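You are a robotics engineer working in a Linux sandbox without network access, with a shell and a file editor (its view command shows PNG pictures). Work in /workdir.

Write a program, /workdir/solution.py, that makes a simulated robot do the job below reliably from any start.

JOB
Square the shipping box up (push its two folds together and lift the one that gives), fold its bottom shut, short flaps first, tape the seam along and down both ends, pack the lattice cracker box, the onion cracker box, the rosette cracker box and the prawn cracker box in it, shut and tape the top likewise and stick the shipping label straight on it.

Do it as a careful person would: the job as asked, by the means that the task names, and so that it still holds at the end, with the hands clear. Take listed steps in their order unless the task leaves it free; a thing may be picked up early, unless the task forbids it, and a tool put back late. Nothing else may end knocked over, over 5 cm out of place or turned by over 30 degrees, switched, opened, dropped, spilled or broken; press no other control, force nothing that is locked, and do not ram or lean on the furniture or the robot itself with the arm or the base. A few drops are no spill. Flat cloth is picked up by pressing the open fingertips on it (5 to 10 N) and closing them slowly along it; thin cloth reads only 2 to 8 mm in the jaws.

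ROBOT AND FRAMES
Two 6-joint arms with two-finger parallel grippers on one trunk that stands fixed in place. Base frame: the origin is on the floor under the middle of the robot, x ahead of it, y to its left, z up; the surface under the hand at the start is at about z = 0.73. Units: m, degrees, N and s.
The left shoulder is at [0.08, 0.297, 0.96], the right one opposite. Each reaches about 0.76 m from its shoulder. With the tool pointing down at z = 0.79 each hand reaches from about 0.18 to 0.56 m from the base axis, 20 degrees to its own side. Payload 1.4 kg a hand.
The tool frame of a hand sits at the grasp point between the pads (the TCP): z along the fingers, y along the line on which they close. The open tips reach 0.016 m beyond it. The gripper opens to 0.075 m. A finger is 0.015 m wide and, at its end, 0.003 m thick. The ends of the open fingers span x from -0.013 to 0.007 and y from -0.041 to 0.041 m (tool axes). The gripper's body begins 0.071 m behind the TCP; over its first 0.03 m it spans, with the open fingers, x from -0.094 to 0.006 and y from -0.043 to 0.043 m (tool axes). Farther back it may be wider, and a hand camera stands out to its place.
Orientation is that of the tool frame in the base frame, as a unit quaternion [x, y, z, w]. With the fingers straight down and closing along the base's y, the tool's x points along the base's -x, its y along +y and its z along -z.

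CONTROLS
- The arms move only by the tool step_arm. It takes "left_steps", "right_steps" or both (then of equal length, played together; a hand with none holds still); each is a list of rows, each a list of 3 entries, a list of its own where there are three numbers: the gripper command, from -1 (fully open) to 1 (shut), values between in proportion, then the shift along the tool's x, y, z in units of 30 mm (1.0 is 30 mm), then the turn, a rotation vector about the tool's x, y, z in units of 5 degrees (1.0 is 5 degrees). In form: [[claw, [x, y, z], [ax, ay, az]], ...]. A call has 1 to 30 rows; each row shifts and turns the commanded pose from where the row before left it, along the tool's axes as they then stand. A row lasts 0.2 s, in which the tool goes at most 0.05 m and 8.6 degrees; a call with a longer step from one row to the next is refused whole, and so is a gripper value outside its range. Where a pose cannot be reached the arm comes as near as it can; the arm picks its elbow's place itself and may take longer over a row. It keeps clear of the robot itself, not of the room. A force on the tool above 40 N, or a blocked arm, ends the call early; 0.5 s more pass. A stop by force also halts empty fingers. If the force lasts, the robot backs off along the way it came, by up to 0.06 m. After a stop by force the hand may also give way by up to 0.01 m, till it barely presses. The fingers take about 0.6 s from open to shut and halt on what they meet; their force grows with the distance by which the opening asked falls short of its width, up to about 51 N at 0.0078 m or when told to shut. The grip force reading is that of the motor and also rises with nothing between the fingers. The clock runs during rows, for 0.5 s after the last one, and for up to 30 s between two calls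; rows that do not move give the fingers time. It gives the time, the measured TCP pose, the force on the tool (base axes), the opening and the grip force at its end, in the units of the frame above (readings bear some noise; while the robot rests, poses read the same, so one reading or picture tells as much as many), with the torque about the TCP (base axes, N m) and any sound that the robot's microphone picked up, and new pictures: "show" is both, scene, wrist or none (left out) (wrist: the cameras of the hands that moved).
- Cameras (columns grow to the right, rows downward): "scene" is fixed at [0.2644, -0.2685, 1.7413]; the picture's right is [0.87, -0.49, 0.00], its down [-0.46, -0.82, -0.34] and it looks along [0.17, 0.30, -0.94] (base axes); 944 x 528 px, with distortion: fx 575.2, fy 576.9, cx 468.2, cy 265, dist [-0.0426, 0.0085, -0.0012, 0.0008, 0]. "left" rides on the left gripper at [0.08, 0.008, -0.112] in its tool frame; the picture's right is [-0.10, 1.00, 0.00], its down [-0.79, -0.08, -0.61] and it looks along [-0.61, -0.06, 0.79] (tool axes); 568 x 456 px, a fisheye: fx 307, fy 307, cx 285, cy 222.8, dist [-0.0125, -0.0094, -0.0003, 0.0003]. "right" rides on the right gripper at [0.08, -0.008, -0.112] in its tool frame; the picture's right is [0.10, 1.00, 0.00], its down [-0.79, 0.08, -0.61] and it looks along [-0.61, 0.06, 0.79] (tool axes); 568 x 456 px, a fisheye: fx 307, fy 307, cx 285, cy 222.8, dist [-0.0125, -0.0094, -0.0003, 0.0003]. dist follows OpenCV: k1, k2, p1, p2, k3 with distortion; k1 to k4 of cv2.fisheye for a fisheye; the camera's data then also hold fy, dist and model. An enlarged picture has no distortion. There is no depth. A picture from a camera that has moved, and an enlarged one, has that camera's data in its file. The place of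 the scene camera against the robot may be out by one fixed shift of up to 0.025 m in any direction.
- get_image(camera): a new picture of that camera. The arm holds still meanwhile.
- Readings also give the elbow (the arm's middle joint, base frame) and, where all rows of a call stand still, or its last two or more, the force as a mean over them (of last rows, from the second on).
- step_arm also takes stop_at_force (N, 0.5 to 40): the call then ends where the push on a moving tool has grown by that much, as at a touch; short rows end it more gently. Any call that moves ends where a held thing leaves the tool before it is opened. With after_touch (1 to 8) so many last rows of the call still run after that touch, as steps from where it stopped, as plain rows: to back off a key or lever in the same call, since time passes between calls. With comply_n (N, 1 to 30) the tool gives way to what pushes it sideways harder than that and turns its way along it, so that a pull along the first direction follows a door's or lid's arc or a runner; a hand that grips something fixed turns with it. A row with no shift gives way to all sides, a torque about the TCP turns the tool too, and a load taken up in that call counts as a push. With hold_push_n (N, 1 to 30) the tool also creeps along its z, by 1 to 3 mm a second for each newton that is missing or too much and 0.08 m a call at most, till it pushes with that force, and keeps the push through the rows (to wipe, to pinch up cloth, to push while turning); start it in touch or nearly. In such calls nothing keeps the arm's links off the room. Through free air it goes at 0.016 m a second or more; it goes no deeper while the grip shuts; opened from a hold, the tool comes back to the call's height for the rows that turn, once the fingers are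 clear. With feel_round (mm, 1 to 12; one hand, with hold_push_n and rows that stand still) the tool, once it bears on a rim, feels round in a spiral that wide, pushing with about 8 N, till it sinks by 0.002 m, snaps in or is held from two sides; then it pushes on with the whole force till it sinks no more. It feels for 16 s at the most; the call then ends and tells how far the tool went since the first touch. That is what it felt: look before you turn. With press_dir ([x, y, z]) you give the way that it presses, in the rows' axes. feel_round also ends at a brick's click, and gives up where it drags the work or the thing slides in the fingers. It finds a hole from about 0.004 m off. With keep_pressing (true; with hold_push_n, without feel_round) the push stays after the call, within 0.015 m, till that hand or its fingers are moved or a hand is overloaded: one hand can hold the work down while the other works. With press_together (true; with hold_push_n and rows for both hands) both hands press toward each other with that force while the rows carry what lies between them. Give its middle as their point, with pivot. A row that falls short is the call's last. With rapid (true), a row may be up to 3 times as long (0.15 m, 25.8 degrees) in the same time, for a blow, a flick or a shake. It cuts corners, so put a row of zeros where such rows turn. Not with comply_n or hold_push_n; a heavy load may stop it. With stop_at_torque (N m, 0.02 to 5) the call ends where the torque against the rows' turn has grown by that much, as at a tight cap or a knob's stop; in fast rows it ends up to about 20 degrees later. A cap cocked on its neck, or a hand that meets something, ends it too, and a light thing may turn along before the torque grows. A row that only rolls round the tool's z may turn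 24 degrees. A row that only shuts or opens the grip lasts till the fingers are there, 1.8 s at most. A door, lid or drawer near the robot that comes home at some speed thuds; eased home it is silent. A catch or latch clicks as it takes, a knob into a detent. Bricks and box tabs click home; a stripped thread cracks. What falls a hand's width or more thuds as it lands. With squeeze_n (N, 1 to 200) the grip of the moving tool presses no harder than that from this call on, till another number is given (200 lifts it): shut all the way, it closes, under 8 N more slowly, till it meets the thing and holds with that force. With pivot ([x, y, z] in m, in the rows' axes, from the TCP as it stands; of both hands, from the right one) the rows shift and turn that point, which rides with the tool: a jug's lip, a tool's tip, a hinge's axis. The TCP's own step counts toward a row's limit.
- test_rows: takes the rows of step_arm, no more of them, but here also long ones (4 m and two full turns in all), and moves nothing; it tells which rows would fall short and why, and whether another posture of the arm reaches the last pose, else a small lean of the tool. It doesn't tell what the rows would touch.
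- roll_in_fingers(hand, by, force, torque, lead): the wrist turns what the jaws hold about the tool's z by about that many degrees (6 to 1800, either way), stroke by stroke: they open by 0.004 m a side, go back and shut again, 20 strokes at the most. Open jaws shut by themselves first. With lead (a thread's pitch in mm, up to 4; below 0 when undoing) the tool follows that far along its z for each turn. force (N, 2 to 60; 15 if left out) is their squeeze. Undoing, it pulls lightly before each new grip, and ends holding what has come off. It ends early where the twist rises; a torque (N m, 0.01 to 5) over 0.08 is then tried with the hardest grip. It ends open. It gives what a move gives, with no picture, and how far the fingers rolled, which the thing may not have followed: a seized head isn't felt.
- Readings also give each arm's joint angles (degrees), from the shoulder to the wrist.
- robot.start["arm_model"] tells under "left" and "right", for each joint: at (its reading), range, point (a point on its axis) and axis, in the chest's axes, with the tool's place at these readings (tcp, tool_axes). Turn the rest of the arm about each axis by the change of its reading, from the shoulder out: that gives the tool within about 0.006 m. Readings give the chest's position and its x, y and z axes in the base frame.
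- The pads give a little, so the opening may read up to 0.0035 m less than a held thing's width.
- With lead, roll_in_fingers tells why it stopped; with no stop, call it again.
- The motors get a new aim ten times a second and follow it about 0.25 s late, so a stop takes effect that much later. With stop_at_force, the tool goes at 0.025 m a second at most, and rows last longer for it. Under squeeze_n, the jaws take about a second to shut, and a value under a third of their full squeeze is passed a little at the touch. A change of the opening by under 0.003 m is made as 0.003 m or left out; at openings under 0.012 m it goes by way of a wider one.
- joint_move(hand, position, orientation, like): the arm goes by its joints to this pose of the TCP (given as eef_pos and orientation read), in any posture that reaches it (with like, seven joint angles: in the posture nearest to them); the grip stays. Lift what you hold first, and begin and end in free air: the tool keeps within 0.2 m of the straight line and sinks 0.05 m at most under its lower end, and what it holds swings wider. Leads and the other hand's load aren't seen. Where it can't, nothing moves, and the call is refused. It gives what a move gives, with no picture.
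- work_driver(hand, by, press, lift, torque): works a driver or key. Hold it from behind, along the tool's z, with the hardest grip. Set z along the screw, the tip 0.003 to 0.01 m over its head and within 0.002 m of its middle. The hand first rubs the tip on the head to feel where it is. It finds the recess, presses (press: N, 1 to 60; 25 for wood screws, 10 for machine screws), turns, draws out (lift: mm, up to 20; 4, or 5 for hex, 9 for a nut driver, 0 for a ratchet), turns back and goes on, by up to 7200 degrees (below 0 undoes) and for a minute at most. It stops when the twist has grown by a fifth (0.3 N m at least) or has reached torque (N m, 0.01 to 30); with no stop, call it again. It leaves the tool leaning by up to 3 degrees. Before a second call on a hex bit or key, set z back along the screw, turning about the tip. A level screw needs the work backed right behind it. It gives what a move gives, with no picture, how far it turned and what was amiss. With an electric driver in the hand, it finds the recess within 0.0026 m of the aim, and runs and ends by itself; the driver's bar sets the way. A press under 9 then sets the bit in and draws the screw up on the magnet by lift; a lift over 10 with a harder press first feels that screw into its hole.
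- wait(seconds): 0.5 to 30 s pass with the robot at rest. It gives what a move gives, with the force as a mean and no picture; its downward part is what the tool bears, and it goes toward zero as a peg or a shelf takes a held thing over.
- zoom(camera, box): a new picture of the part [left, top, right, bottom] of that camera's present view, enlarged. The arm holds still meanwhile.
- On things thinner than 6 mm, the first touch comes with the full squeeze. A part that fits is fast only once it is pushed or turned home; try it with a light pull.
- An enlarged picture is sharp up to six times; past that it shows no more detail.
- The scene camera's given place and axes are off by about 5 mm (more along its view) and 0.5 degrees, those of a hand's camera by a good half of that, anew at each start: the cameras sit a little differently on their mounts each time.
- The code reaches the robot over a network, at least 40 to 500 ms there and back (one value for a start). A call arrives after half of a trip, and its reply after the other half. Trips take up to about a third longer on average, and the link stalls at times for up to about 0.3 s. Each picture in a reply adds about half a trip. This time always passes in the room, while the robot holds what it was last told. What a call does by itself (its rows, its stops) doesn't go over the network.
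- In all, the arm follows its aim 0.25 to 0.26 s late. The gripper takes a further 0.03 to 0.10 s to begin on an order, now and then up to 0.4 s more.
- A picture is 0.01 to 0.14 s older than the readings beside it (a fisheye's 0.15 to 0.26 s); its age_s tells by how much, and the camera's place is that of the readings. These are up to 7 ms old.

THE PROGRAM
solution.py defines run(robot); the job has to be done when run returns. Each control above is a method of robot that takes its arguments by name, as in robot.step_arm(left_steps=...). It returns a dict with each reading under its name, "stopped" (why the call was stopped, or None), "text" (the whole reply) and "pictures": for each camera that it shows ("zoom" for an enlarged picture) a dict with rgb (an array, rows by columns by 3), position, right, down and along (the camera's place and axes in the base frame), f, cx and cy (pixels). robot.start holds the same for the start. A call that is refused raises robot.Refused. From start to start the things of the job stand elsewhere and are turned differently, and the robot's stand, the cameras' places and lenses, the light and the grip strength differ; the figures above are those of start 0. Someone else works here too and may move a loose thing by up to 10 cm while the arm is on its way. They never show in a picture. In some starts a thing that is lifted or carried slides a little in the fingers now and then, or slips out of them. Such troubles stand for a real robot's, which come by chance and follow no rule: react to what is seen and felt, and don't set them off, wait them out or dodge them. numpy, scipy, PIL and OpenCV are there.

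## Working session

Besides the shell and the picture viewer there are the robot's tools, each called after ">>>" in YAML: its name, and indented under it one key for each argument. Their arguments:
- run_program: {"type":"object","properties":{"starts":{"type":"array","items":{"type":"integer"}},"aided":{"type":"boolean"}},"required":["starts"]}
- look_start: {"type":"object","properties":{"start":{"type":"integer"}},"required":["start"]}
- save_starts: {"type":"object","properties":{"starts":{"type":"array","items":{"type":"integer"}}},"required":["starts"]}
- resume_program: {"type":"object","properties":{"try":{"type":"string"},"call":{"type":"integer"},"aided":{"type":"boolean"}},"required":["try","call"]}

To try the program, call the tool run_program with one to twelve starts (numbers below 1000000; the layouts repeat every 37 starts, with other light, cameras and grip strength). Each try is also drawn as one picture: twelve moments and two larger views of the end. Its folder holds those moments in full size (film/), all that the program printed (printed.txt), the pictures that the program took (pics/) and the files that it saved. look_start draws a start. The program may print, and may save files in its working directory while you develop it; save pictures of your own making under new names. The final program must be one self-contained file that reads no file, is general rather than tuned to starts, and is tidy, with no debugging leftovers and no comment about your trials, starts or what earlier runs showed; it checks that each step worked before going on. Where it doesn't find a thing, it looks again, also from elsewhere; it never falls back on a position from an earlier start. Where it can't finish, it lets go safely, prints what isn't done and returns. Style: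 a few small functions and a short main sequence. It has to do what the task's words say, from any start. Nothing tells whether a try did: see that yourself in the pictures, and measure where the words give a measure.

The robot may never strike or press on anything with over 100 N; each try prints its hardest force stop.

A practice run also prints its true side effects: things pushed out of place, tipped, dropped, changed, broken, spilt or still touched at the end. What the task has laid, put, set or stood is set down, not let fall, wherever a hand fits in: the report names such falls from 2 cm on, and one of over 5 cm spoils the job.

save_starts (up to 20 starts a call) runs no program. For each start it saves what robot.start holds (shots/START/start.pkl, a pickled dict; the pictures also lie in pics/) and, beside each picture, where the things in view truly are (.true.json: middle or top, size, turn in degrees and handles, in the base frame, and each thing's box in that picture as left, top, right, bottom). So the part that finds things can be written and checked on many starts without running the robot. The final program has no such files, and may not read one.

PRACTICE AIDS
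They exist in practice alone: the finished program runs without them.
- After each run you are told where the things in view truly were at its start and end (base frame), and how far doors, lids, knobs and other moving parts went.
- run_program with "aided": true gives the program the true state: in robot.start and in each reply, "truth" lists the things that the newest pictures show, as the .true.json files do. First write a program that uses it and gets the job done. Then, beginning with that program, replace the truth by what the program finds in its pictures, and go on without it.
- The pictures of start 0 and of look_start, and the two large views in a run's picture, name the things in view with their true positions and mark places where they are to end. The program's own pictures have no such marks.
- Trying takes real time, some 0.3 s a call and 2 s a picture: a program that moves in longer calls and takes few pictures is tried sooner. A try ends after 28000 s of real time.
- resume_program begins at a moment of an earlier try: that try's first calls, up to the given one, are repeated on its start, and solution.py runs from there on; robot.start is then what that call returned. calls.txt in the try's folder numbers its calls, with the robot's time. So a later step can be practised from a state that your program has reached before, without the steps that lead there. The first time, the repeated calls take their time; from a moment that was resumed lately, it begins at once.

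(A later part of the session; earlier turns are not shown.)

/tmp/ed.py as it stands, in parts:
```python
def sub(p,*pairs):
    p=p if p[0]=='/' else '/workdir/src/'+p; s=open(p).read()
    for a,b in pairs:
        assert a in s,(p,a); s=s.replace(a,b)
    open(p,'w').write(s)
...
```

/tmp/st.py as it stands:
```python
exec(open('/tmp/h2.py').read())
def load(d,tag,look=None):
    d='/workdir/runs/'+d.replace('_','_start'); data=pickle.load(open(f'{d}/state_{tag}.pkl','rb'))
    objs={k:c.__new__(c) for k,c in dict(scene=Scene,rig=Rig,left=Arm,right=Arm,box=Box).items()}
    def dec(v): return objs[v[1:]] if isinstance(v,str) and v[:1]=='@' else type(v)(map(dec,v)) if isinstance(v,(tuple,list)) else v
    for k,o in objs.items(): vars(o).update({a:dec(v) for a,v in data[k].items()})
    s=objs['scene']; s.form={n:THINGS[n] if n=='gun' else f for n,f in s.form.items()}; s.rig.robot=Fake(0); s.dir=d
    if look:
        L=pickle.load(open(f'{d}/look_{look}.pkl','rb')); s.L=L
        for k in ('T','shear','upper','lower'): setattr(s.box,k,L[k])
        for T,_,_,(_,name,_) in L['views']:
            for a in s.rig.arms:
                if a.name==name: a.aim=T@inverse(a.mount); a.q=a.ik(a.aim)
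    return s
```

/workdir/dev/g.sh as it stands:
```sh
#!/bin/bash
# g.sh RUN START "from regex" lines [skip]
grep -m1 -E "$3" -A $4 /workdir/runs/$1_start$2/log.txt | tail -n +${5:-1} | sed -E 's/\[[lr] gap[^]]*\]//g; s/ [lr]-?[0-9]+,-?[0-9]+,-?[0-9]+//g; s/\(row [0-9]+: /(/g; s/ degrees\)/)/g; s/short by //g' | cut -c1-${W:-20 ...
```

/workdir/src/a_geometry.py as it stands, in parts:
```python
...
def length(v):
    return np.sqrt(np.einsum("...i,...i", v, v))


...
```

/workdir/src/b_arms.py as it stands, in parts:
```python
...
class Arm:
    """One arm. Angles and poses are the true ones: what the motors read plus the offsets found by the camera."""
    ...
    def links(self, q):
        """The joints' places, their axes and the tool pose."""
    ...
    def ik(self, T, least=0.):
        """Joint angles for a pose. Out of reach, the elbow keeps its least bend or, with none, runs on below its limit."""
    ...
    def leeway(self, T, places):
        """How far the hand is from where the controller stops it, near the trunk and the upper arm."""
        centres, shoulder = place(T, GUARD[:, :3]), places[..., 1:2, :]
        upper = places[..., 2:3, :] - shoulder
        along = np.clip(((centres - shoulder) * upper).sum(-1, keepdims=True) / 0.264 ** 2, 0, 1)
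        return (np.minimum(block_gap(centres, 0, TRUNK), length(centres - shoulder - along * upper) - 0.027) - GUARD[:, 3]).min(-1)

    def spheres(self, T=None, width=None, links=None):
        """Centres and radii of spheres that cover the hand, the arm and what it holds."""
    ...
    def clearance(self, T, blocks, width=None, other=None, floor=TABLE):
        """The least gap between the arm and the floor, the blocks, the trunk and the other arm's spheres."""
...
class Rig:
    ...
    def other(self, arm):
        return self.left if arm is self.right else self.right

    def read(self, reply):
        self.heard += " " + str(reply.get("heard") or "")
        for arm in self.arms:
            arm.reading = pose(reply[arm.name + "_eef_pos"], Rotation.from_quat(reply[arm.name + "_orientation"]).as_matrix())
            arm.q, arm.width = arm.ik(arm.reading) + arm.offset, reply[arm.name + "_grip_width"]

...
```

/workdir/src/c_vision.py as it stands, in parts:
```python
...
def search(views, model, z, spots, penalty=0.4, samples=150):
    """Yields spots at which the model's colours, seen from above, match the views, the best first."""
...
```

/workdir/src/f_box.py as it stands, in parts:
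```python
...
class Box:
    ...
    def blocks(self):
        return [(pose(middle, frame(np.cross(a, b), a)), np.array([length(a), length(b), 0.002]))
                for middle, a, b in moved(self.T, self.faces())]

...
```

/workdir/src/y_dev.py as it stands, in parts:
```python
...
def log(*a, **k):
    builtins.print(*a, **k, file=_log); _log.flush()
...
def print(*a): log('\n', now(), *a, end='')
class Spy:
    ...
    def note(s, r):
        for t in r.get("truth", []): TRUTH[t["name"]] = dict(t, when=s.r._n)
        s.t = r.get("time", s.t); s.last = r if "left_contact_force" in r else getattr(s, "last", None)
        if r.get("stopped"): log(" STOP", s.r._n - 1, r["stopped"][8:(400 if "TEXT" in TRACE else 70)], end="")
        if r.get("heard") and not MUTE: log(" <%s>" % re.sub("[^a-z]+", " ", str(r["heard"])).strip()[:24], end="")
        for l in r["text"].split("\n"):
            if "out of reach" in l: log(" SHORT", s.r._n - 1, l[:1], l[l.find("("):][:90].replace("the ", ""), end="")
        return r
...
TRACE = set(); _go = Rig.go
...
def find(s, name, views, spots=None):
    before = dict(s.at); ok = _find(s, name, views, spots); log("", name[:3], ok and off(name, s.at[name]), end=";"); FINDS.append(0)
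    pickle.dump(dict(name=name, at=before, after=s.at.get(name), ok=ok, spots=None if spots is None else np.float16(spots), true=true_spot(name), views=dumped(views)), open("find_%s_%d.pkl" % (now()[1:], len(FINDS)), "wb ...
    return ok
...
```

View /workdir/runs/126_start54/film.png

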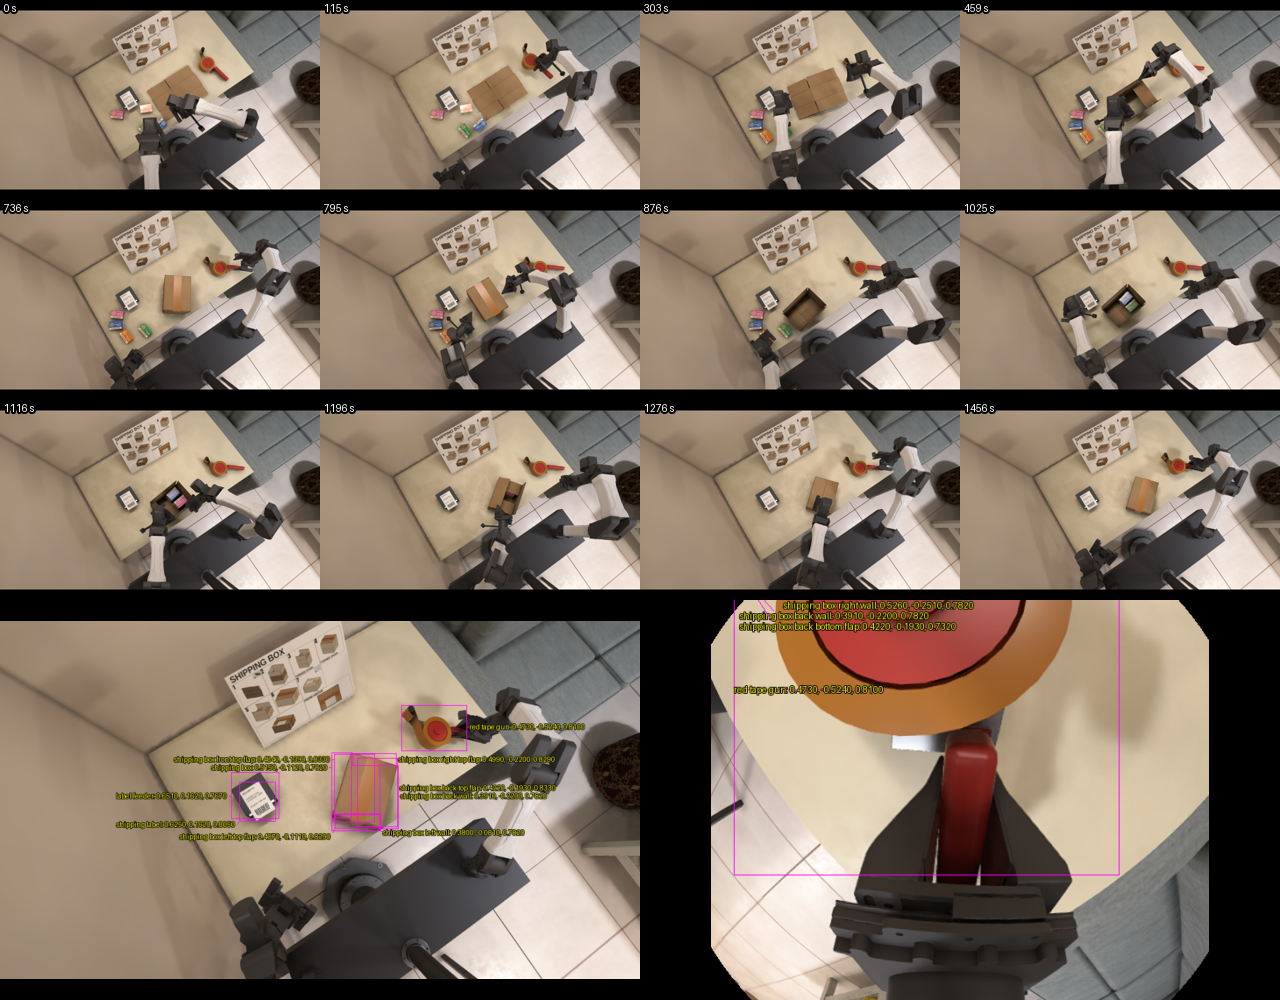

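```bash
cd /workdir; cat > /tmp/a2.py <<'EOF'
exec(open('/tmp/st.py').read())
import sys,glob,re
np.set_printoptions(precision=1,suppress=True,linewidth=200)
for d in sys.argv[1:]:
    fs=glob.glob('/workdir/runs/%s/state_*.pkl'%d.replace('_','_start'))
    rows=[]
    for f in fs:
        D=pickle.load(open(f,'rb')); tag=re.search(r'state_(\d+)',f).group(1)
        rows.append((D['t'],tag,[Arm(h,D[h]['side']).ik(D[h]['reading'])-Arm(h,D[h]['side']).ik(D[h]['sent']) for h in ('left','right')]))
    print(d)
    for t,tag,q in sorted(rows,key=lambda r:r[0]): print(' %4s %5.0f'%(tag,t),*q)
EOF
python3 /tmp/a2.py 126_54 126_42; grep -c SHORT runs/126_start*/log.txt
```

```text
126_54
    0    98 [ 0.1  0.7 -0.1 -0.9  0.3  0.4] [ 2.1  0.2  1.1 -1.2  1.3  1.8]
    1   217 [-0.1  1.4 -0.2 -0.1 -0.1 -0.3] [ 0.6 -0.1  0.5 -0.4  0.   0.2]
    2   303 [ 0.2  1.1  0.9 -1.   0.6  0.3] [ 0.4  1.1  0.2 -0.3  0.5  0.5]
    3   347 [ 0.2  1.3  0.  -0.2  0.4  0.3] [ 0.7  0.6 -0.5 -0.8  0.7  1.1]
    4   504 [-0.3 -0.4 -0.8  1.7 -1.3  1.9] [-0.3 -0.8  1.1 -1.4 -0.  -0. ]
    5   587 [-0.6 -3.7 -2.9 -7.6  2.1 -0.6] [-0.1  1.  -0.4 -0.2  0.   0.1]
    6   747 [-0.1  0.8 -0.2 -0.9 -0.5  0.2] [ 0.4  0.8 -0.4 -1.   0.6  1.4]
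    7   868 [-0.9  0.4 -0.3  0.8 -0.7 -1. ] [ 1.4  0.5 -0.3 -1.1  0.6  1.9]
    8  1076 [ 1.6  0.8 -1.3 -0.9  1.2  1.5] [ 1.1 -0.3  0.5 -1.1  0.3  1.9]
    9  1183 [-0.5 -0.9 -0.3  1.5 -0.9  2.3] [ 0.8  0.  -0.1 -0.4 -0.5  1.1]
   10  1266 [-0.8 -4.3 -2.4 -5.9  1.3 -1.4] [ 0.8  1.  -0.6 -0.9  0.6  1.2]
   60  1395 [-0.7  0.8 -1.1  0.8 -0.7 -1.4] [ 2.   1.7 10.5 -8.4 -6.6  2.9]
  160  1415 [-1.5  1.4 -1.8  2.1 -0.8 -1.9] [ 2.1  1.5 10.9 -9.2 -6.6  3.1]
  260  1436 [-1.5  1.5 -1.6  2.2 -1.  -2.2] [ 1.9  1.7 10.6 -8.8 -7.   2.8]
126_42
    0    92 [ 0.1  0.1  0.5 -0.4  0.2  0.4] [-0.1  0.3 -0.5  0.6  0.   0.2]
    1   219 [-0.2  0.5  0.4 -1.1 -0.4 -0.1] [-0.1  0.4 -0.3 -0.2 -0.2 -0.3]
    2   304 [ 0.2  0.6  0.6 -0.2  0.   0.3] [ 0.2 -0.7  1.3 -0.9  0.2  0.3]
    3   342 [ 0.2  0.9 -0.1  0.2  0.4  0.6] [ 0.2  0.2  0.3 -0.7  0.5  0.7]
    4   485 [-0.2 -1.6 -0.   1.  -0.7  1.4] [-0.4 -2.6  3.6 -3.1  0.2  1.5]
   54   539 [0. 0. 0. 0. 0. 0.] [0. 0. 0. 0. 0. 0.]
  104   554 [ 0.5  1.7 -0.3 -0.6 -0.2 -1. ] [ 0.8 -0.9 -0.5 -0.7  1.8  1.5]
  154   665 [-0.1  0.1 -0.2  0.3 -0.5 -0.1] [-1.1 -2.4 -0.2 -4.8 -6.6  0.9]
  204   681 [-0.   1.5 -1.5  2.  -0.3  0.1] [-1.2  4.5  1.8 -2.8 -9.  -4.9]
    5   785 [-0.7 -3.3 -3.7 -7.4  1.4 -0.9] [-1.2 -2.6 -0.1 -4.1 -6.4  0.2]
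    6   947 [-0.2  2.1 -1.5  1.5 -1.1 -0.6] [-0.3  0.2 -0.4 -0.6  1.3  0.8]
    7  1054 [-0.1  2.3 -1.8  1.8 -1.2 -0.5] [-0.2  0.5 -0.3 -0.4  1.2 -0.3]
    8  1254 [ 0.4  2.3 -2.1  1.7  0.9 -0.8] [-0.4  0.1  0.2 -0.2  1.  -0.3]
    9  1350 [-0.2 -1.   0.4  1.4 -3.   2.4] [-0.3 -0.3  0.9 -0.4  0.1 -0. ]
   10  1429 [ 0.  -3.7 -2.8 -6.8  0.6 -1.9] [ 0.4  0.5 -0.1 -0.8  1.2  0.5]
   11  1569 [ 0.1  2.  -0.8 -0.5 -1.5 -1.2] [-0.1  0.3 -1.   0.1  0.9  0.3]
   12  1604 [ 0.1  1.1 -0.5 -1.  -0.6  0.6] [-0.3  0.2 -0.5  0.2  0.8 -0.3]
   13  1652 [-1.   1.   0.3 -1.4 -1.9 -1.7] [ 0.2  0.3 -0.7 -0.5  1.   0.4]
   14  1690 [-1.1  0.9  0.4 -1.4 -1.9 -1.6] [ 0.1  0.6 -0.9 -0.5 -0.  -0.7]
runs/126_start40/log.txt:0
runs/126_start41/log.txt:0
runs/126_start42/log.txt:0
runs/126_start45/log.txt:0
runs/126_start47/log.txt:0
runs/126_start48/log.txt:0
runs/126_start49/log.txt:0
runs/126_start50/log.txt:0
runs/126_start51/log.txt:0
runs/126_start52/log.txt:0
runs/126_start54/log.txt:1
runs/126_start56/log.txt:0
```

```bash
cd /workdir; grep -n SHORT runs/126_start54/log.txt | cut -c1-900; W=420 dev/g.sh 126 42 "^== 4" 14 | cut -c1-700; grep -m1 "^== 4" -A6 runs/126_start42/log.txt | cut -c1-900
```

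```text
72: #689 take r gun 8 gun -18,-11/-2; w22 True inhand 4 -3,0,-6 91 inhand 4 -3,0,-7 88 81,6y-59 101,32y-40 123,-62R 123,-39SR 123,-14R 136,-1 135,13 100,11R 71,11R 46,11R 17,12R -22,12R -49,11R -75,10R -88,10R -95,11 -105,12R -127,-3 -121,-9R -122,-26R -122,-44R -122,-51 -125,-50S -160,-56 SHORT 740 r (row 9: arm would meet other arm; short by 0.013 m and 0.0 degrees)
== 4 fold_long_flaps #260 t=485 spot (0.488,-0.124,-40) 18
 #269 fold_near (0.477,-0.132,-43) mv5 88[93,93,-5,55] 67 T88[93,91,-1,56] e-6,13,-7/2  STOP 278 in row 1 (left hand): the arm was blocked; the commanded pose    STOP 279 in row 4 (left hand): the arm was blocked; the commanded pose    STOP 280 in row 5 (left hand): the arm was blocked; the commanded pose    STOP 281 in row 5 (left hand): the arm was blocked; the commanded pose    STOP 282 in row 5 (left hand): the a
 #289 Trouble: the arms keep running into things fold_long_flaps fold_near_flap settle
== 54 recover #289 t=539
 #298 locate (0.483,-0.129,-39) mv7 89[86,90,55,56] 20/14/14/23/48/6/20/20/26/16/15/16/23 T89[88,91,39,30] e-7,13,-0/1 
 #301 locate (0.484,-0.129,-39) mv0 89[87,89,39,28] 62/59/60/62/63/70/60/75/71/83/64 T89[88,91,39,30] e-6,13,-0/1 
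== 104 fold_long_flaps #301 t=554 spot (0.488,-0.124,-40) 18
 #305 take (0.483,-0.129,-39) mv0 89[87,90,39,29] 85 T89[88,91,39,30] e-6,13,-0/2 
 #319 fold_near (0.482,-0.135,-43) mv10 89[86,91,37,57] 82 T89[87,91,38,56] e-5,14,-7/2 
 #352 fold_near (0.464,-0.175,-50) mv45 91[86,90,91,26] 93/89 T92[91,100,90,26] e-3,14,-0/2  STOP 364 in row 7 (left hand): the arm was blocked (hand on something o  STOP 365 in row 11 (left hand): the arm was blocked (hand on something  
 #369 fold_long (0.470,-0.203,-39) mv29 90[90,90,50,93] 23/60 T88[90,96,53,26] e0,15,-0/-1 
 #369 Trouble: the long flaps are not held down fold_long_flaps check
== 154 recover #369 t=665
 #378 locate (0.465,-0.205,-36) mv5 89[88,89,52,54] 72/18/15/18/52/22/12/10/27/11/30/17/25 T88[90,96,53,26] e-4,13,-0/1 
 #381 locate (0.466,-0.205,-36) mv1 88[89,83,53,24] 71/57/60/61/56/69/64/72/65/83/64 T88[90,96,53,26] e-3,13,-0/2 
== 4 fold_long_flaps #260 t=485 spot (0.488,-0.124,-40) 18
 #269 fold_near (0.477,-0.132,-43) mv5 88[93,93,-5,55] 67 T88[93,91,-1,56] e-6,13,-7/2 l2,0,-3 r-0,0,-0  STOP 278 in row 1 (left hand): the arm was blocked; the commanded pose  [r gap21/3 q1,2,1,-1,-2,0 f3] [l gap38/8 q1,-1,-0,-4,-5,-1 f1] STOP 279 in row 4 (left hand): the arm was blocked; the commanded pose  [r gap21/3 q1,2,0,-1,-3,0 f3] [l gap46/9 q2,-1,-1,-5,-5,-2 f2] STOP 280 in row 5 (left hand): the arm was blocked; the commanded pose  [r gap25/4 q1,2,1,-0,-2,1 f4] [l gap49/10 q1,-2,-1,-4,-5,-0 f1] STOP 281 in row 5 (left hand): the arm was blocked; the commanded pose  [r gap21/4 q1,2,1,-1,-2,0 f3] [l gap51/10 q1,-2,-2,-4,-6,1 f1] STOP 282 in row 5 (left hand): the arm was blocked; the commanded pose  [r gap19/4 q1,1,0,-1,-3,0 f3] [l gap54/10 q2,-2,-2,-4,-6,1 f1] STOP 283 in row 5 (left hand): the arm was blocked; the commanded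 pose  [r gap20/4 q1,1,-0,-2,-3,0 f2] [l gap55/11 q2,-
 #289 Trouble: the arms keep running into things fold_long_flaps fold_near_flap settle
== 54 recover #289 t=539
 #298 locate (0.483,-0.129,-39) mv7 89[86,90,55,56] 20/14/14/23/48/6/20/20/26/16/15/16/23 T89[88,91,39,30] e-7,13,-0/1 l-0,-2,2 r0,1,2 
 #301 locate (0.484,-0.129,-39) mv0 89[87,89,39,28] 62/59/60/62/63/70/60/75/71/83/64 T89[88,91,39,30] e-6,13,-0/1 l1,-2,1 r-0,1,0 
== 104 fold_long_flaps #301 t=554 spot (0.488,-0.124,-40) 18
```

```bash
cd /workdir; grep -rhoE "[^|]{0,120}commanded pose[^|]{0,200}" runs/*/printed.txt runs/*/log.txt 2>/dev/null | sed -E 's/[0-9.-]+/N/g' | cut -c1-330 | sort | uniq -c | sort -rn | head -12; grep -rhE "out of reach" runs/*/printed.txt 2>/dev/null | sed -E 's/[0-9.-]+/N/g' | cut -c1-400 | sort | uniq -c | sort -rn | head
```

```text
     11 STOPPED stopped in row N (left hand): the arm was blocked; the commanded pose is now the measured one
      6 STOPPED stopped in row N (left hand): the arm was blocked (hand on something outside); the commanded pose is now the measured one
      6 STOPPED stopped in row N (left hand): the arm was blocked (forearm on something outside); the commanded pose is now the measured one
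      4 topped in row N (left hand): the force on the tool passed its limit at N N (the readings are from after the stop); the commanded pose is now the measured one
      4 STOPPED stopped in row N (right hand): the held thing left the tool; the commanded pose is now the measured one
      3 opped in row N (right hand): the force on the tool passed its limit at N N (the readings are from after the stop); the commanded pose is now the measured one
      3 STOP N in row N (left hand): the arm was blocked; the commanded pose  [r gapN/N qN,N,N,N,N,N fN] [l gapN/N qN,N,N,N,N,N fN] STOP N in row N (left hand): the arm was blocked; the commanded pose  [r gapN/N qN,N,N,N,N,N fN] [l gapN/N qN,N,N,N,N,N fN]
      2 fN] STOP N in row N (left hand): the arm was blocked; the commanded pose  [r gapN/N qN,N,N,N,N,N fN] [l gapN/N qN,N,N,N,N,N fN] STOP N in row N (left hand): the arm was blocked; the commanded pose  [r gapN/N qN,N,N,N,N,N fN] [l gapN/N qN,N,N,N,N,N 
      2 STOPPED stopped in row N (left hand): the held thing left the tool; the commanded pose is now the measured one
      2 == N recover #N t=N STOP N in row N (left hand): the arm was blocked; the commanded pose  [l gapN/N qN,N,N,N,N,N fN]
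      1 opped in row N (left hand): the force on the tool passed its limit at N N (the readings are from after the stop); the commanded pose is now the measured one
      1 ng o [l gapN/N qN,N,N,N,N,N fN]stopped in row N (left hand): the arm was blocked (hand on something outside); the commanded pose is now the measured one
```

```bash
cd /workdir; python3 - <<'EOF'
exec(open('/tmp/ed.py').read())
sub('/workdir/src/y_dev.py',('l[l.find("("):][:90].replace("the ", "")','l if "TEXT" in TRACE else l[l.find("("):][:90].replace("the ", "")'))
EOF
cat dev/b.sh; TRACE="fold_near_flap press_seam TEXT PTS" dev/b.sh 4 126 4 | grep -E "42|54"
```

```text
#!/bin/bash
# b.sh LAST_STEP [RUN FIRST_STEP]: dev build
cd /workdir/src; { cat [a-x]_*.py y_dev.py; echo "LAST_STEP = $1"; if [ -n "$2" ]; then echo "RESUME = ('$2', $3)"; else echo "RESUME = None"; fi; echo "TRACE.update('$TRACE'.split())"; [ -n "$EXTRA" ] && cat $EXTRA; cat z_main.py; } > ../solution.py; python3 -c "import ast;ast.parse(open('../solution.py').read())"
if [ -n "$2" ]; then python3 - "$2" "$3" <<'P'
import sys,glob,pickle
for r in sys.argv[1].split(','):
  for f in sorted(glob.glob(f'/workdir/runs/{r}_start*/state_{sys.argv[2]}.pkl')):
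    t=pickle.load(open(f,'rb'))['t']; d=f.rsplit('/',1)[0]
    L=[(abs(float(l.split()[1])-t),int(l.split()[0])) for l in open(d+'/calls.txt') if l.split()[0].isdigit()]
    print(d.split('/')[-1],'call',min(L)[1],end='; ')
print()
P
fi
126_start42 call 258; 126_start45 call 647; 126_start47 call 323; 126_start48 call 288; 126_start49 call 284; 126_start51 call 342; 126_start52 call 210; 126_start54 call 263; 126_start56 call 296; 
```

>>> resume_program:
  try: "126_start42"
  call: 258
  aided: true

```text
start 42: the program ran to its end; ended at 928 s after 338 calls; force stops 0; side effects: order carton back is still touched; order carton left bottom is still touched; order carton back bottom is still touched; picture: runs/127_start42/film.png
truly, at the start (base frame, m): shipping box middle [0.468, -0.085, 0.732], turned -72.0 degrees; lattice cracker box middle [0.423, 0.102, 0.749], turned -65.0 degrees; shipping box inside top [0.426, -0.099, 0.813], turned -72.0 degrees; onion cracker box middle [0.45, 0.246, 0.749], turned 88.0 degrees; rosette cracker box middle [0.555, 0.097, 0.749], turned -18.0 degrees; prawn cracker box middle [0.473, 0.348, 0.749], turned 3.0 degrees; shipping label middle [0.675, 0.216, 0.805], turned -64.0 degrees; shipping box left bottom flap middle [0.376, -0.083, 0.738], turned to 0.0 degrees (shut 90.0, open 0.0); shipping box front bottom flap middle [0.381, -0.113, 0.732], turned to 0.0 degrees (shut 90.0, open 0.0); shipping box left wall middle [0.459, -0.057, 0.738], turned to 2.0 degrees (shut 90.0, open 0.0); shipping box back bottom flap middle [0.43, -0.265, 0.741], turned to 0.0 degrees (shut 90.0, open 0.0); shipping box left top flap middle [0.542, -0.03, 0.738], turned to 0.0 degrees (shut 90.0,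 open 0.0); shipping box front top flap middle [0.555, -0.057, 0.732], turned to 0.0 degrees (shut 90.0, open 0.0); shipping box back wall middle [0.517, -0.237, 0.741], turned to 178.0 degrees (shut 90.0, open 0.0); label feeder middle [0.699, 0.227, 0.767], turned -64.0 degrees; shipping box back top flap middle [0.604, -0.209, 0.741], turned to 0.0 degrees (shut 90.0, open 0.0)
truly, at the end (base frame, m): shipping box middle [0.387, -0.284, 0.866], turned -35.0 degrees; lattice cracker box middle [0.593, 0.326, 0.749], turned 58.0 degrees; shipping box inside top [0.428, -0.215, 0.913], turned -35.0 degrees; onion cracker box middle [0.45, 0.246, 0.749], turned 88.0 degrees; rosette cracker box middle [0.538, 0.205, 0.749], turned 28.0 degrees; prawn cracker box middle [0.473, 0.348, 0.749], turned 3.0 degrees; shipping label middle [0.675, 0.216, 0.805], turned -64.0 degrees; shipping box left bottom flap middle [0.366, -0.172, 0.879], turned to 132.3 degrees (shut 90.0, open 0.0); shipping box left wall middle [0.345, -0.155, 0.857], turned to 87.6 degrees (shut 90.0, open 0.0); shipping box back bottom flap middle [0.465, -0.164, 0.958], turned to 25.4 degrees (shut 90.0, open 0.0); shipping box back wall middle [0.485, -0.153, 0.872], turned to 92.4 degrees (shut 90.0, open 0.0); shipping box front bottom flap middle [0.397, -0.254, 0.942], turned to 52.7 degrees (shut 90.0, open 0.0); shipping box right bottom flap middle [0.49, -0.256, 0.923], turned to 90.9 degrees (shut 90.0, open 0.0); shipping box left top flap middle [0.354, -0.158, 0.77], turned to -0.7 degrees (shut 90.0, open 0.0); shipping box back top flap middle [0.496, -0.154, 0.782], turned to -4.2 degrees (shut 90.0, open 0.0); shipping box right wall middle [0.527, -0.282, 0.882], turned to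 87.6 degrees (shut 90.0, open 0.0)
truly, parts that move: shipping box left bottom flap turns from 90 (shut) to 0 (open) degrees: 0 at the start, 0 to 163.2 on the way, 132.3 at the end; shipping box front bottom flap turns from 90 (shut) to 0 (open) degrees: 0 at the start, -2.9 to 90.4 on the way, 52.7 at the end; shipping box left wall turns from 90 (shut) to 0 (open) degrees: 2 at the start, 2 to 111.8 on the way, 87.6 at the end; shipping box back bottom flap turns from 90 (shut) to 0 (open) degrees: 0 at the start, -4.9 to 59.6 on the way, 25.4 at the end; shipping box left top flap turns from 90 (shut) to 0 (open) degrees: 0 at the start, -1.1 to 0.2 on the way, -0.7 at the end; shipping box front top flap turns from 90 (shut) to 0 (open) degrees: 0 at the start, -1.9 to 8.7 on the way, 2.6 at the end; shipping box back wall turns from 90 (shut) to 0 (open) degrees: 178 at the start, 68.2 to 178 on the way, 92.4 at the end; shipping box back top flap turns from 90 (shut) to 0 (open) degrees: 0 at the start, -4.2 to 2.4 on the way, -4.2 at the end
```

```bash
cd /workdir; head -40 runs/127_start42/log.txt | sed -E 's/\[[lr] gap[^]]*\]//g' | cut -c1-330; ls runs/127_start42/pics | head -40
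```

```text
== 4 fold_long_flaps #0 t=485 spot (0.488,-0.124,-40) 18
 #9 fold_near (0.477,-0.133,-42) mv4 88[97,91,-2,54] 66 T88[93,91,-1,55] e-6,13,-7/2 l1,0,-3 r1,0,0 
  #11 L1883  r1,-1,1 f-2,-3,-1 l-0,3,-1 f-1,2,4 T88[92,91,2,56] @13,-2,6/4,-1,-2 P-96,36,84 2,-87,110 th5
  #12 L1883  r5,11,7 f-0,-6,1 l1,-3,-9 f0,6,2 T88[92,91,24,60] @11,-10,1/0,-0,-2 P-94,31,83 5,-51,113 th0
  #13 L1883  r4,13,5 f0,-4,3 l1,-3,-9 f2,5,0 T88[90,91,27,60] @11,-11,1/-0,-0,-2 P-94,32,84 5,-48,111 th0
  #14 L1883  r4,11,5 f1,-3,3 l-0,-5,-8 f2,5,1 T88[88,91,28,60] @11,-13,1/0,-0,-2 P-94,33,84 5,-47,110 th0
  #15 L1883  r3,9,4 f1,-2,4 l-1,-5,-7 f3,3,0 T88[88,91,27,60] @10,-13,1/0,-0,-2 P-95,33,85 5,-50,110 th0
  #16 L1883  r2,-5,2 f1,-3,5 l-2,-4,-7 f1,2,-0 T89[88,91,35,54] @9,-13,1/1,-0,-2 P-95,37,89 4,-42,103 th1
  #17 L1883  r2,-2,1 f2,-3,6 l-2,-2,-6 f1,3,-1 T88[88,91,36,53] @9,-12,1/0,0,-2 P-95,38,90 4,-41,102 th0 STOP 18 in row 1 (left hand): the arm was blocked; the commanded pose is now the measured one  
  #18 L1883  r2,-1,2 f-1,-2,3 l-4,4,-9 f-1,1,0 T88[88,91,32,53] @8,-6,0/0,0,-1 P-96,40,88 4,-46,103 th0 STOP 19 in row 5 (left hand): the arm was blocked; the commanded pose is now the measured one  
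  #19 L1883  r-0,1,-1 f-0,-2,3 l-4,3,-8 f-1,1,-0 T88[89,91,36,54] @7,-7,1/0,0,-1 P-95,39,88 3,-43,99 th0 STOP 20 in row 5 (left hand): the arm was blocked; the commanded pose is now the measured one  
  #20 L1883  r1,-5,-5 f0,-2,3 l-2,2,-11 f0,1,0 T88[89,91,49,44] @9,-8,1/-0,0,-2 P-95,45,94 3,-32,89 th0 STOP 21 in row 5 (left hand): the arm was blocked; the commanded pose is now the measured one  
  #21 L1883  r-0,-6,-7 f1,-2,3 l-3,1,-8 f0,1,0 T88[89,91,51,42] @7,-9,1/0,0,-1 P-95,47,96 3,-31,87 th0 STOP 22 in row 5 (left hand): the arm was blocked; the commanded pose is now the measured one  
  #22 L1883  r-1,-5,-7 f-1,-2,3 l-3,2,-9 f1,1,-0 T88[89,91,52,42] @7,-9,1/-0,0,-1 P-95,47,96 2,-31,87 th0 STOP 23 in row 5 (left hand): the arm was blocked; the commanded pose is now the measured one  
  #23 L1883  r-2,-4,-6 f-0,-1,1 l-4,3,-9 f-2,2,0 T88[89,91,50,42] @7,-7,1/-0,0,-1 P-96,47,96 1,-32,89 th0 STOP 24 in row 5 (left hand): the arm was blocked; the commanded pose is now the measured one  
  #24 L1883  r-7,-6,1 f-0,-1,2 l-3,5,-10 f-1,2,-1 T88[89,91,53,31] @8,-4,1/-0,0,-1 P-95,56,102 1,-30,85 th0 STOP 25 in row 5 (left hand): the arm was blocked; the commanded pose is now the measured one  
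  #25 L1883  r-6,-3,-1 f0,-2,3 l-4,6,-9 f-1,1,-1 T88[89,91,56,30] @7,-3,1/-0,0,0 P-95,57,102 1,-27,83 th0 STOP 26 in row 5 (left hand): the arm was blocked; the commanded pose is now the measured one  
  #26 L1883  r-6,0,-2 f-1,-2,3 l-4,8,-9 f-1,1,-1 T88[89,91,58,30] @8,-0,1/-0,0,0 P-95,56,103 1,-27,82 th1 STOP 27 in row 5 (left hand): the arm was blocked; the commanded pose is now the measured one  
  #27 L1883  r-5,1,-1 f-1,-2,3 l-4,9,-9 f-1,0,-0 T88[89,91,57,30] @8,1,1/-0,0,0 P-95,57,103 1,-27,83 th0 STOP 28 in row 5 (left hand): the arm was blocked; the commanded pose is now the measured one  
  #28 L1883  r-7,1,3 f-0,-1,3 l-4,8,-9 f1,1,-1 T92[88,91,68,30] @13,-1,1/-0,0,0 P-101,57,102 8,-24,73 th1 STOP 29 in row 5 (left hand): the arm was blocked; the commanded pose is now the measured one  
 #29 Trouble: the arms keep running into things fold_long_flaps fold_near_flap settle
== 54 recover #29 t=532
 #38 locate (0.483,-0.130,-39) mv7 89[87,91,52,57] 58/15/13/16/50/4/11/16/26/14/13/14/25 T88[88,91,39,30] e-6,14,-0/1 l-0,-2,2 r1,1,2 
 #41 locate (0.483,-0.130,-39) mv0 89[87,93,39,28] 74/55/63/60/62/69/60/74/65/84/64 T88[88,91,39,30] e-6,14,-0/1 l0,-2,1 r0,1,1 
== 104 fold_long_flaps #41 t=546 spot (0.488,-0.124,-40) 18
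 #45 take (0.483,-0.130,-39) mv0 89[86,93,39,29] 87 T88[88,91,39,30] e-6,13,-0/2 l0,-2,-1 r0,1,1 
 #60 fold_near (0.480,-0.136,-43) mv8 89[84,93,37,57] 82 T89[87,91,38,56] e-5,14,-7/2 l0,-3,-3 r1,0,-1 
  #62 L1883  r-0,1,0 f-2,-3,-1 l-0,0,-0 f0,-0,2 T89[87,91,38,56] @13,-6,7/3,-2,-2 P-97,41,85 2,-84,106 th3
  #63 L1883  r7,36,15 f-0,-2,-0 l6,-38,-2 f1,1,2 T89[87,91,38,56] @12,-52,4/2,-1,-9 P-95,36,86 5,20,117 th2
  #64 L1883  r1,13,1 f1,1,1 l5,-29,-2 f-1,-1,2 T89[87,91,38,56] @11,-47,3/1,-1,-8 P-96,41,86 3,-9,105 th2
  #65 L1883  r1,13,2 f1,2,2 l5,-28,-2 f0,-1,0 T89[87,91,38,56] @11,-47,3/1,-1,-8 P-97,41,87 3,-9,105 th2
  #66 L1883  r1,13,1 f-0,2,1 l5,-28,-2 f-1,-1,0 T89[87,91,38,56] @12,-47,3/1,-1,-8 P-97,41,87 3,-9,105 th2
  #67 L1883  r1,3,2 f-1,0,1 l4,-25,-4 f1,-1,1 T89[88,91,42,51] @11,-44,2/0,-1,-8 P-97,44,91 3,-4,102 th1
  #68 L1883  r1,3,2 f1,2,3 l5,-24,-4 f0,-1,-1 T89[88,91,42,50] @11,-44,2/0,-1,-7 P-96,45,91 3,-4,102 th1
  #69 L1883  r1,5,0 f1,0,3 l4,-24,-4 f-1,-0,-1 T89[88,91,44,50] @11,-44,2/0,-1,-7 P-97,45,91 2,-2,100 th1
  #70 L1883  r1,5,1 f0,1,3 l4,-24,-4 f-0,-1,1 T89[88,91,44,50] @11,-44,2/0,-1,-7 P-97,45,91 2,-2,100 th1
  #71 L1883  r1,-3,-3 f0,3,3 l3,-23,-4 f-0,-2,0 T89[88,91,53,38] @9,-43,2/0,-1,-7 P-97,53,99 3,5,90 th1
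  #72 L1883  r1,-2,-4 f1,1,3 l3,-23,-4 f-1,-1,-2 T89[88,91,53,38] @9,-43,2/0,-1,-7 P-97,53,99 2,6,90 th1
  #73 L1883  r1,-1,-3 f0,2,3 l3,-22,-4 f2,-3,-1 T89[88,91,54,38] @9,-42,2/0,-1,-7 P-97,54,99 2,7,90 th1
306_scene.json
306_scene.png
307_left.json
307_left.png
308_right.json
308_right.png
310_scene.json
310_scene.png
311_scene.json
311_scene.png
312_scene.json
312_scene.png
313_scene.json
313_scene.png
314_scene.json
314_scene.png
315_scene.json
315_scene.png
316_scene.json
316_scene.png
317_scene.json
317_scene.png
318_scene.json
318_scene.png
319_scene.json
319_scene.png
320_scene.json
320_scene.png
321_scene.json
321_scene.png
322_scene.json
322_scene.png
323_scene.json
323_scene.png
324_scene.json
324_scene.png
325_scene.json
325_scene.png
326_scene.json
326_scene.png
```

```bash
cd /workdir; cat > /tmp/a3.py <<'EOF'
exec(open('/tmp/st.py').read())
np.set_printoptions(precision=3,suppress=True,linewidth=200)
s=load('127_42',54)
for a in s.rig.arms:
    T=a.pose; pl=a.links(a.q)[0]
    print(a.name,'q',a.q,'read',a.q-a.offset,'leeway',a.leeway(T,pl),'clear',a.clearance(T,s.blocks('box'),0.0,s.rig.other(a).spheres()))
    print(pl)
c,r=s.rig.left.spheres(); c2,r2=s.rig.right.spheres()
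d=length(c[:,None]-c2)-r[:,None]-r2; print(d.min(),np.unravel_index(d.argmin(),d.shape))
EOF
python3 /tmp/a3.py; python3 - <<'EOF'
import cv2
a=cv2.imread('/workdir/runs/127_start42/pics/319_scene.png'); cv2.imwrite('/workdir/pics/a.png',cv2.resize(a[100:528,200:800],None,fx=1.6,fy=1.6))
EOF
```

```text
left q [ 47.92   13.273 128.371 -37.712 104.282 -27.612] read [ 50.659  13.473 126.694 -41.67  105.025 -28.005] leeway 0.17758211785141656 clear 0.07723143296643252
[[0.06  0.3   0.96 ]
 [0.073 0.285 0.96 ]
 [0.114 0.24  1.217]
 [0.247 0.092 1.062]
 [0.296 0.039 1.044]
 [0.296 0.039 1.044]]
right q [ 10.65   14.287 101.585  31.196  66.51  -30.376] read [  9.703  13.577 102.48   30.112  67.614 -32.015] leeway 0.21794593586779262 clear 0.09338791633707433
[[ 0.06  -0.3    0.96 ]
 [ 0.08  -0.296  0.96 ]
 [ 0.144 -0.284  1.216]
 [ 0.386 -0.239  1.163]
 [ 0.426 -0.231  1.101]
 [ 0.426 -0.231  1.101]]
0.09662642377158155 (np.int64(1), np.int64(9))
```

View /workdir/pics/a.png

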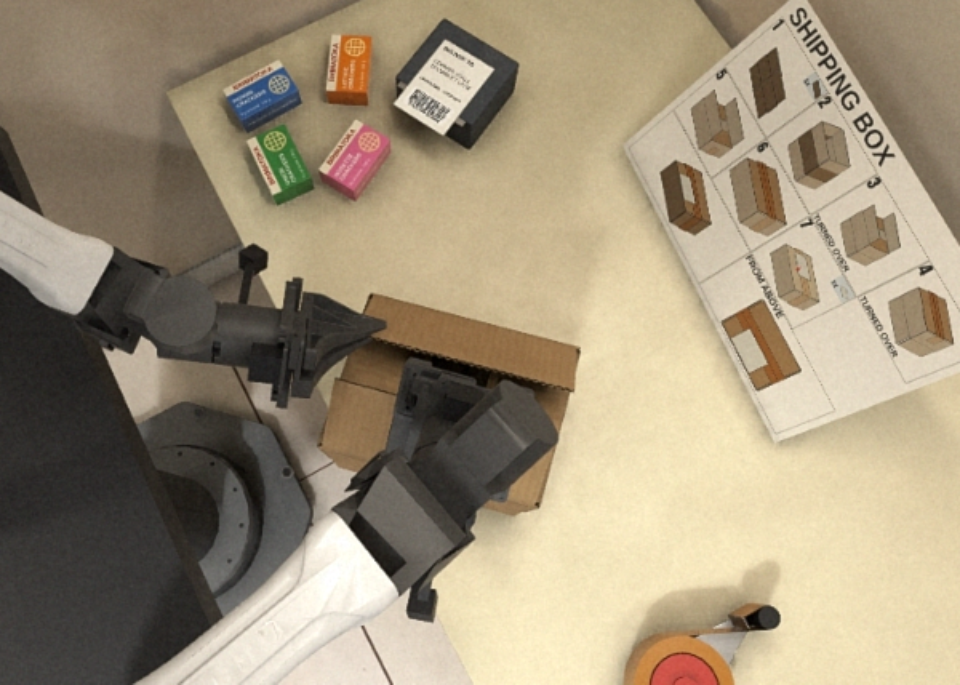

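```bash
cd /workdir; cat > /tmp/x1.py <<'EOF'
_note=Spy.note
def note(s,r):
    if "out of reach" in r.get("text",""): log("\nTEXT>>", r["text"][:1500], "<<", [k for k in r if not k.startswith(("left_","right_"))])
    return _note(s,r)
Spy.note=note
MOST=0
EOF
EXTRA=/tmp/x1.py TRACE="TEXT" dev/b.sh 10 126 10 | grep -oE "126_start54 call [0-9]+"
```

```text
126_start54 call 686
```

>>> resume_program:
  try: "126_start54"
  call: 686
  aided: true

```text
start 54: the program ran to its end; ended at 1405 s after 70 calls; force stops 0; side effects: none; picture: runs/128_start54/film.png
truly, at the start (base frame, m): shipping box middle [0.5, -0.088, 0.732], turned -90.0 degrees; lattice cracker box middle [0.52, 0.091, 0.749], turned 66.0 degrees; shipping box inside top [0.455, -0.088, 0.813], turned -90.0 degrees; onion cracker box middle [0.393, 0.177, 0.749], turned 10.0 degrees; rosette cracker box middle [0.595, 0.285, 0.749], turned 52.0 degrees; prawn cracker box middle [0.369, 0.07, 0.749], turned -81.0 degrees; shipping label middle [0.625, 0.162, 0.805], turned -90.0 degrees; shipping box left bottom flap middle [0.413, -0.058, 0.738], turned to 0.0 degrees (shut 90.0, open 0.0); shipping box front bottom flap middle [0.409, -0.088, 0.732], turned to 0.0 degrees (shut 90.0, open 0.0); shipping box left wall middle [0.5, -0.058, 0.738], turned to 2.0 degrees (shut 90.0, open 0.0); shipping box back bottom flap middle [0.409, -0.248, 0.741], turned to 0.0 degrees (shut 90.0, open 0.0); shipping box back wall middle [0.5, -0.248, 0.741], turned to 178.0 degrees (shut 90.0, open 0.0); shipping box left top flap middle [0.587, -0.058, 0.738], turned to 0.0 degrees (shut 90.0, open 0.0); shipping box front top flap middle [0.591, -0.088, 0.732], turned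 to 0.0 degrees (shut 90.0, open 0.0); shipping box back top flap middle [0.591, -0.248, 0.741], turned to 0.0 degrees (shut 90.0, open 0.0); label feeder middle [0.651, 0.162, 0.767], turned -90.0 degrees
truly, at the end (base frame, m): shipping box middle [0.515, -0.112, 0.782], turned -50.0 degrees; shipping label middle [0.625, 0.162, 0.805], turned -90.0 degrees; shipping box back wall middle [0.391, -0.22, 0.782], turned to 90.6 degrees (shut 90.0, open 0.0); shipping box back top flap middle [0.422, -0.193, 0.833], turned to 90.0 degrees (shut 90.0, open 0.0); shipping box right top flap middle [0.499, -0.22, 0.829], turned to 90.0 degrees (shut 90.0, open 0.0); shipping box left wall middle [0.38, -0.081, 0.782], turned to 89.4 degrees (shut 90.0, open 0.0); red tape gun middle [0.55, -0.53, 0.759], turned 55.0 degrees; shipping box left top flap middle [0.407, -0.111, 0.829], turned to 90.2 degrees (shut 90.0, open 0.0); shipping box right wall middle [0.526, -0.251, 0.782], turned to 89.4 degrees (shut 90.0, open 0.0); shipping box front top flap middle [0.484, -0.139, 0.833], turned to 90.3 degrees (shut 90.0, open 0.0); label feeder middle [0.651, 0.162, 0.767], turned -90.0 degrees
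truly, parts that move: shipping box left bottom flap turns from 90 (shut) to 0 (open) degrees: 0 at the start, 0 to 165.9 on the way, 89.7 at the end; shipping box front bottom flap turns from 90 (shut) to 0 (open) degrees: 0 at the start, -3.5 to 90.4 on the way, 90 at the end; shipping box left wall turns from 90 (shut) to 0 (open) degrees: 2 at the start, 2 to 111.4 on the way, 89.4 at the end; shipping box back bottom flap turns from 90 (shut) to 0 (open) degrees: 0 at the start, -5.8 to 90.4 on the way, 90 at the end; shipping box back wall turns from 90 (shut) to 0 (open) degrees: 178 at the start, 68.6 to 178 on the way, 90.6 at the end; shipping box left top flap turns from 90 (shut) to 0 (open) degrees: 0 at the start, -1.2 to 168.5 on the way, 90.2 at the end; shipping box front top flap turns from 90 (shut) to 0 (open) degrees: 0 at the start, -2.5 to 90.3 on the way, 90.3 at the end; shipping box back top flap turns from 90 (shut) to 0 (open) degrees: 0 at the start, -5 to 90.3 on the way, 90 at the end
```

```bash
cd /workdir; cat runs/128_start54/log.txt | cut -c1-700 | head -40
```

```text
== 10 tape_seam #0 t=1266
 #0 take r gun 8 gun -18,-11/-2; w22 True inhand 5 -3,0,-7 91 inhand 5 -3,0,-7 86 82,6y-58 102,33y-40 124,-61R 123,-37SR 123,-16R 134,-2 135,15 102,11R 70,11R 46,11R 16,12R -21,12R -49,12R -77,10R -87,10R -95,12 -105,12R -130,-9y-6 -122,-9R -122,-24R -123,-41R -123,-50 -125,-49S -159,-54y-6
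TEXT>> time: 1354.5
left_eef_pos: [0.4898, -0.1005, 0.8445]
left_orientation: [0.631, 0.502, -0.478, 0.348]
left_contact_force: [-2.9, 0.7, 8.5]
left_ft_torque: [-0.14, 0.03, 0.01]
left_grip_width: 0.0
left_finger_force: 37.7
left_joint angles: [29.0, 63.3, 0.0, 59.5, 20.9, 22.0, -49.1]
left_elbow: [0.2838, 0.176, 1.078]
right_eef_pos: [0.2936, 0.0349, 1.0171]
right_orientation: [-0.457, 0.618, -0.005, 0.64]
right_contact_force: [-0.6, -1.8, -7.9]
right_ft_torque: [0.24, 0.04, 0.11]
right_grip_width: 0.022
right_finger_force: 50.8
right_joint angles: [71.0, -7.1, 0.0, 140.3, -30.5, 124.3, -29.8]
right_elbow: [0.0559, -0.3119, 1.2221]
right hand out of reach, approached as far as the arm can: row 8 (row 8: the arm would meet the other arm; short by 0.006 m and 0.0 degrees)
right joints allow a turn about the tool's z of: [0.0, -80.0]
chest position: [-0.0002, 0.0001, 0.9599]
chest axes: [[1.0, 0.0, 0.0001], [0.0, 1.0, 0.0], [-0.0001, 0.0, 1.0]] << ['stopped', 'text', 'time', 'right hand out of reach, approached as far as the arm can', "right joints allow a turn about the tool's z of", 'chest position', 'chest axes', 'truth', 'pictures']
 SHORT 52 r right hand out of reach, approached as far as the arm can: row 8 (row 8: the arm would meet the other arm; short by 0.006 m and 0.0 degrees)
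 #54 put gun (0.394,-0.655,48) inhand 5 -4,0,-8 87 STOP 57 in row 29 (right hand): the held thing left the tool; the commanded pose is now the measured one [r gap58/9 q-3,1,-8,7,9,-3 f2] gun -17,-11/-2;
 #70 tape_seam (0.449,-0.177,-52) mv1 91[90,90,84,86] 95/81 T91[90,90,90,90] e-4,-11,4/178 l-1,-1,1 r-0,1,1 
== 11 take_label #70 t=1404
```

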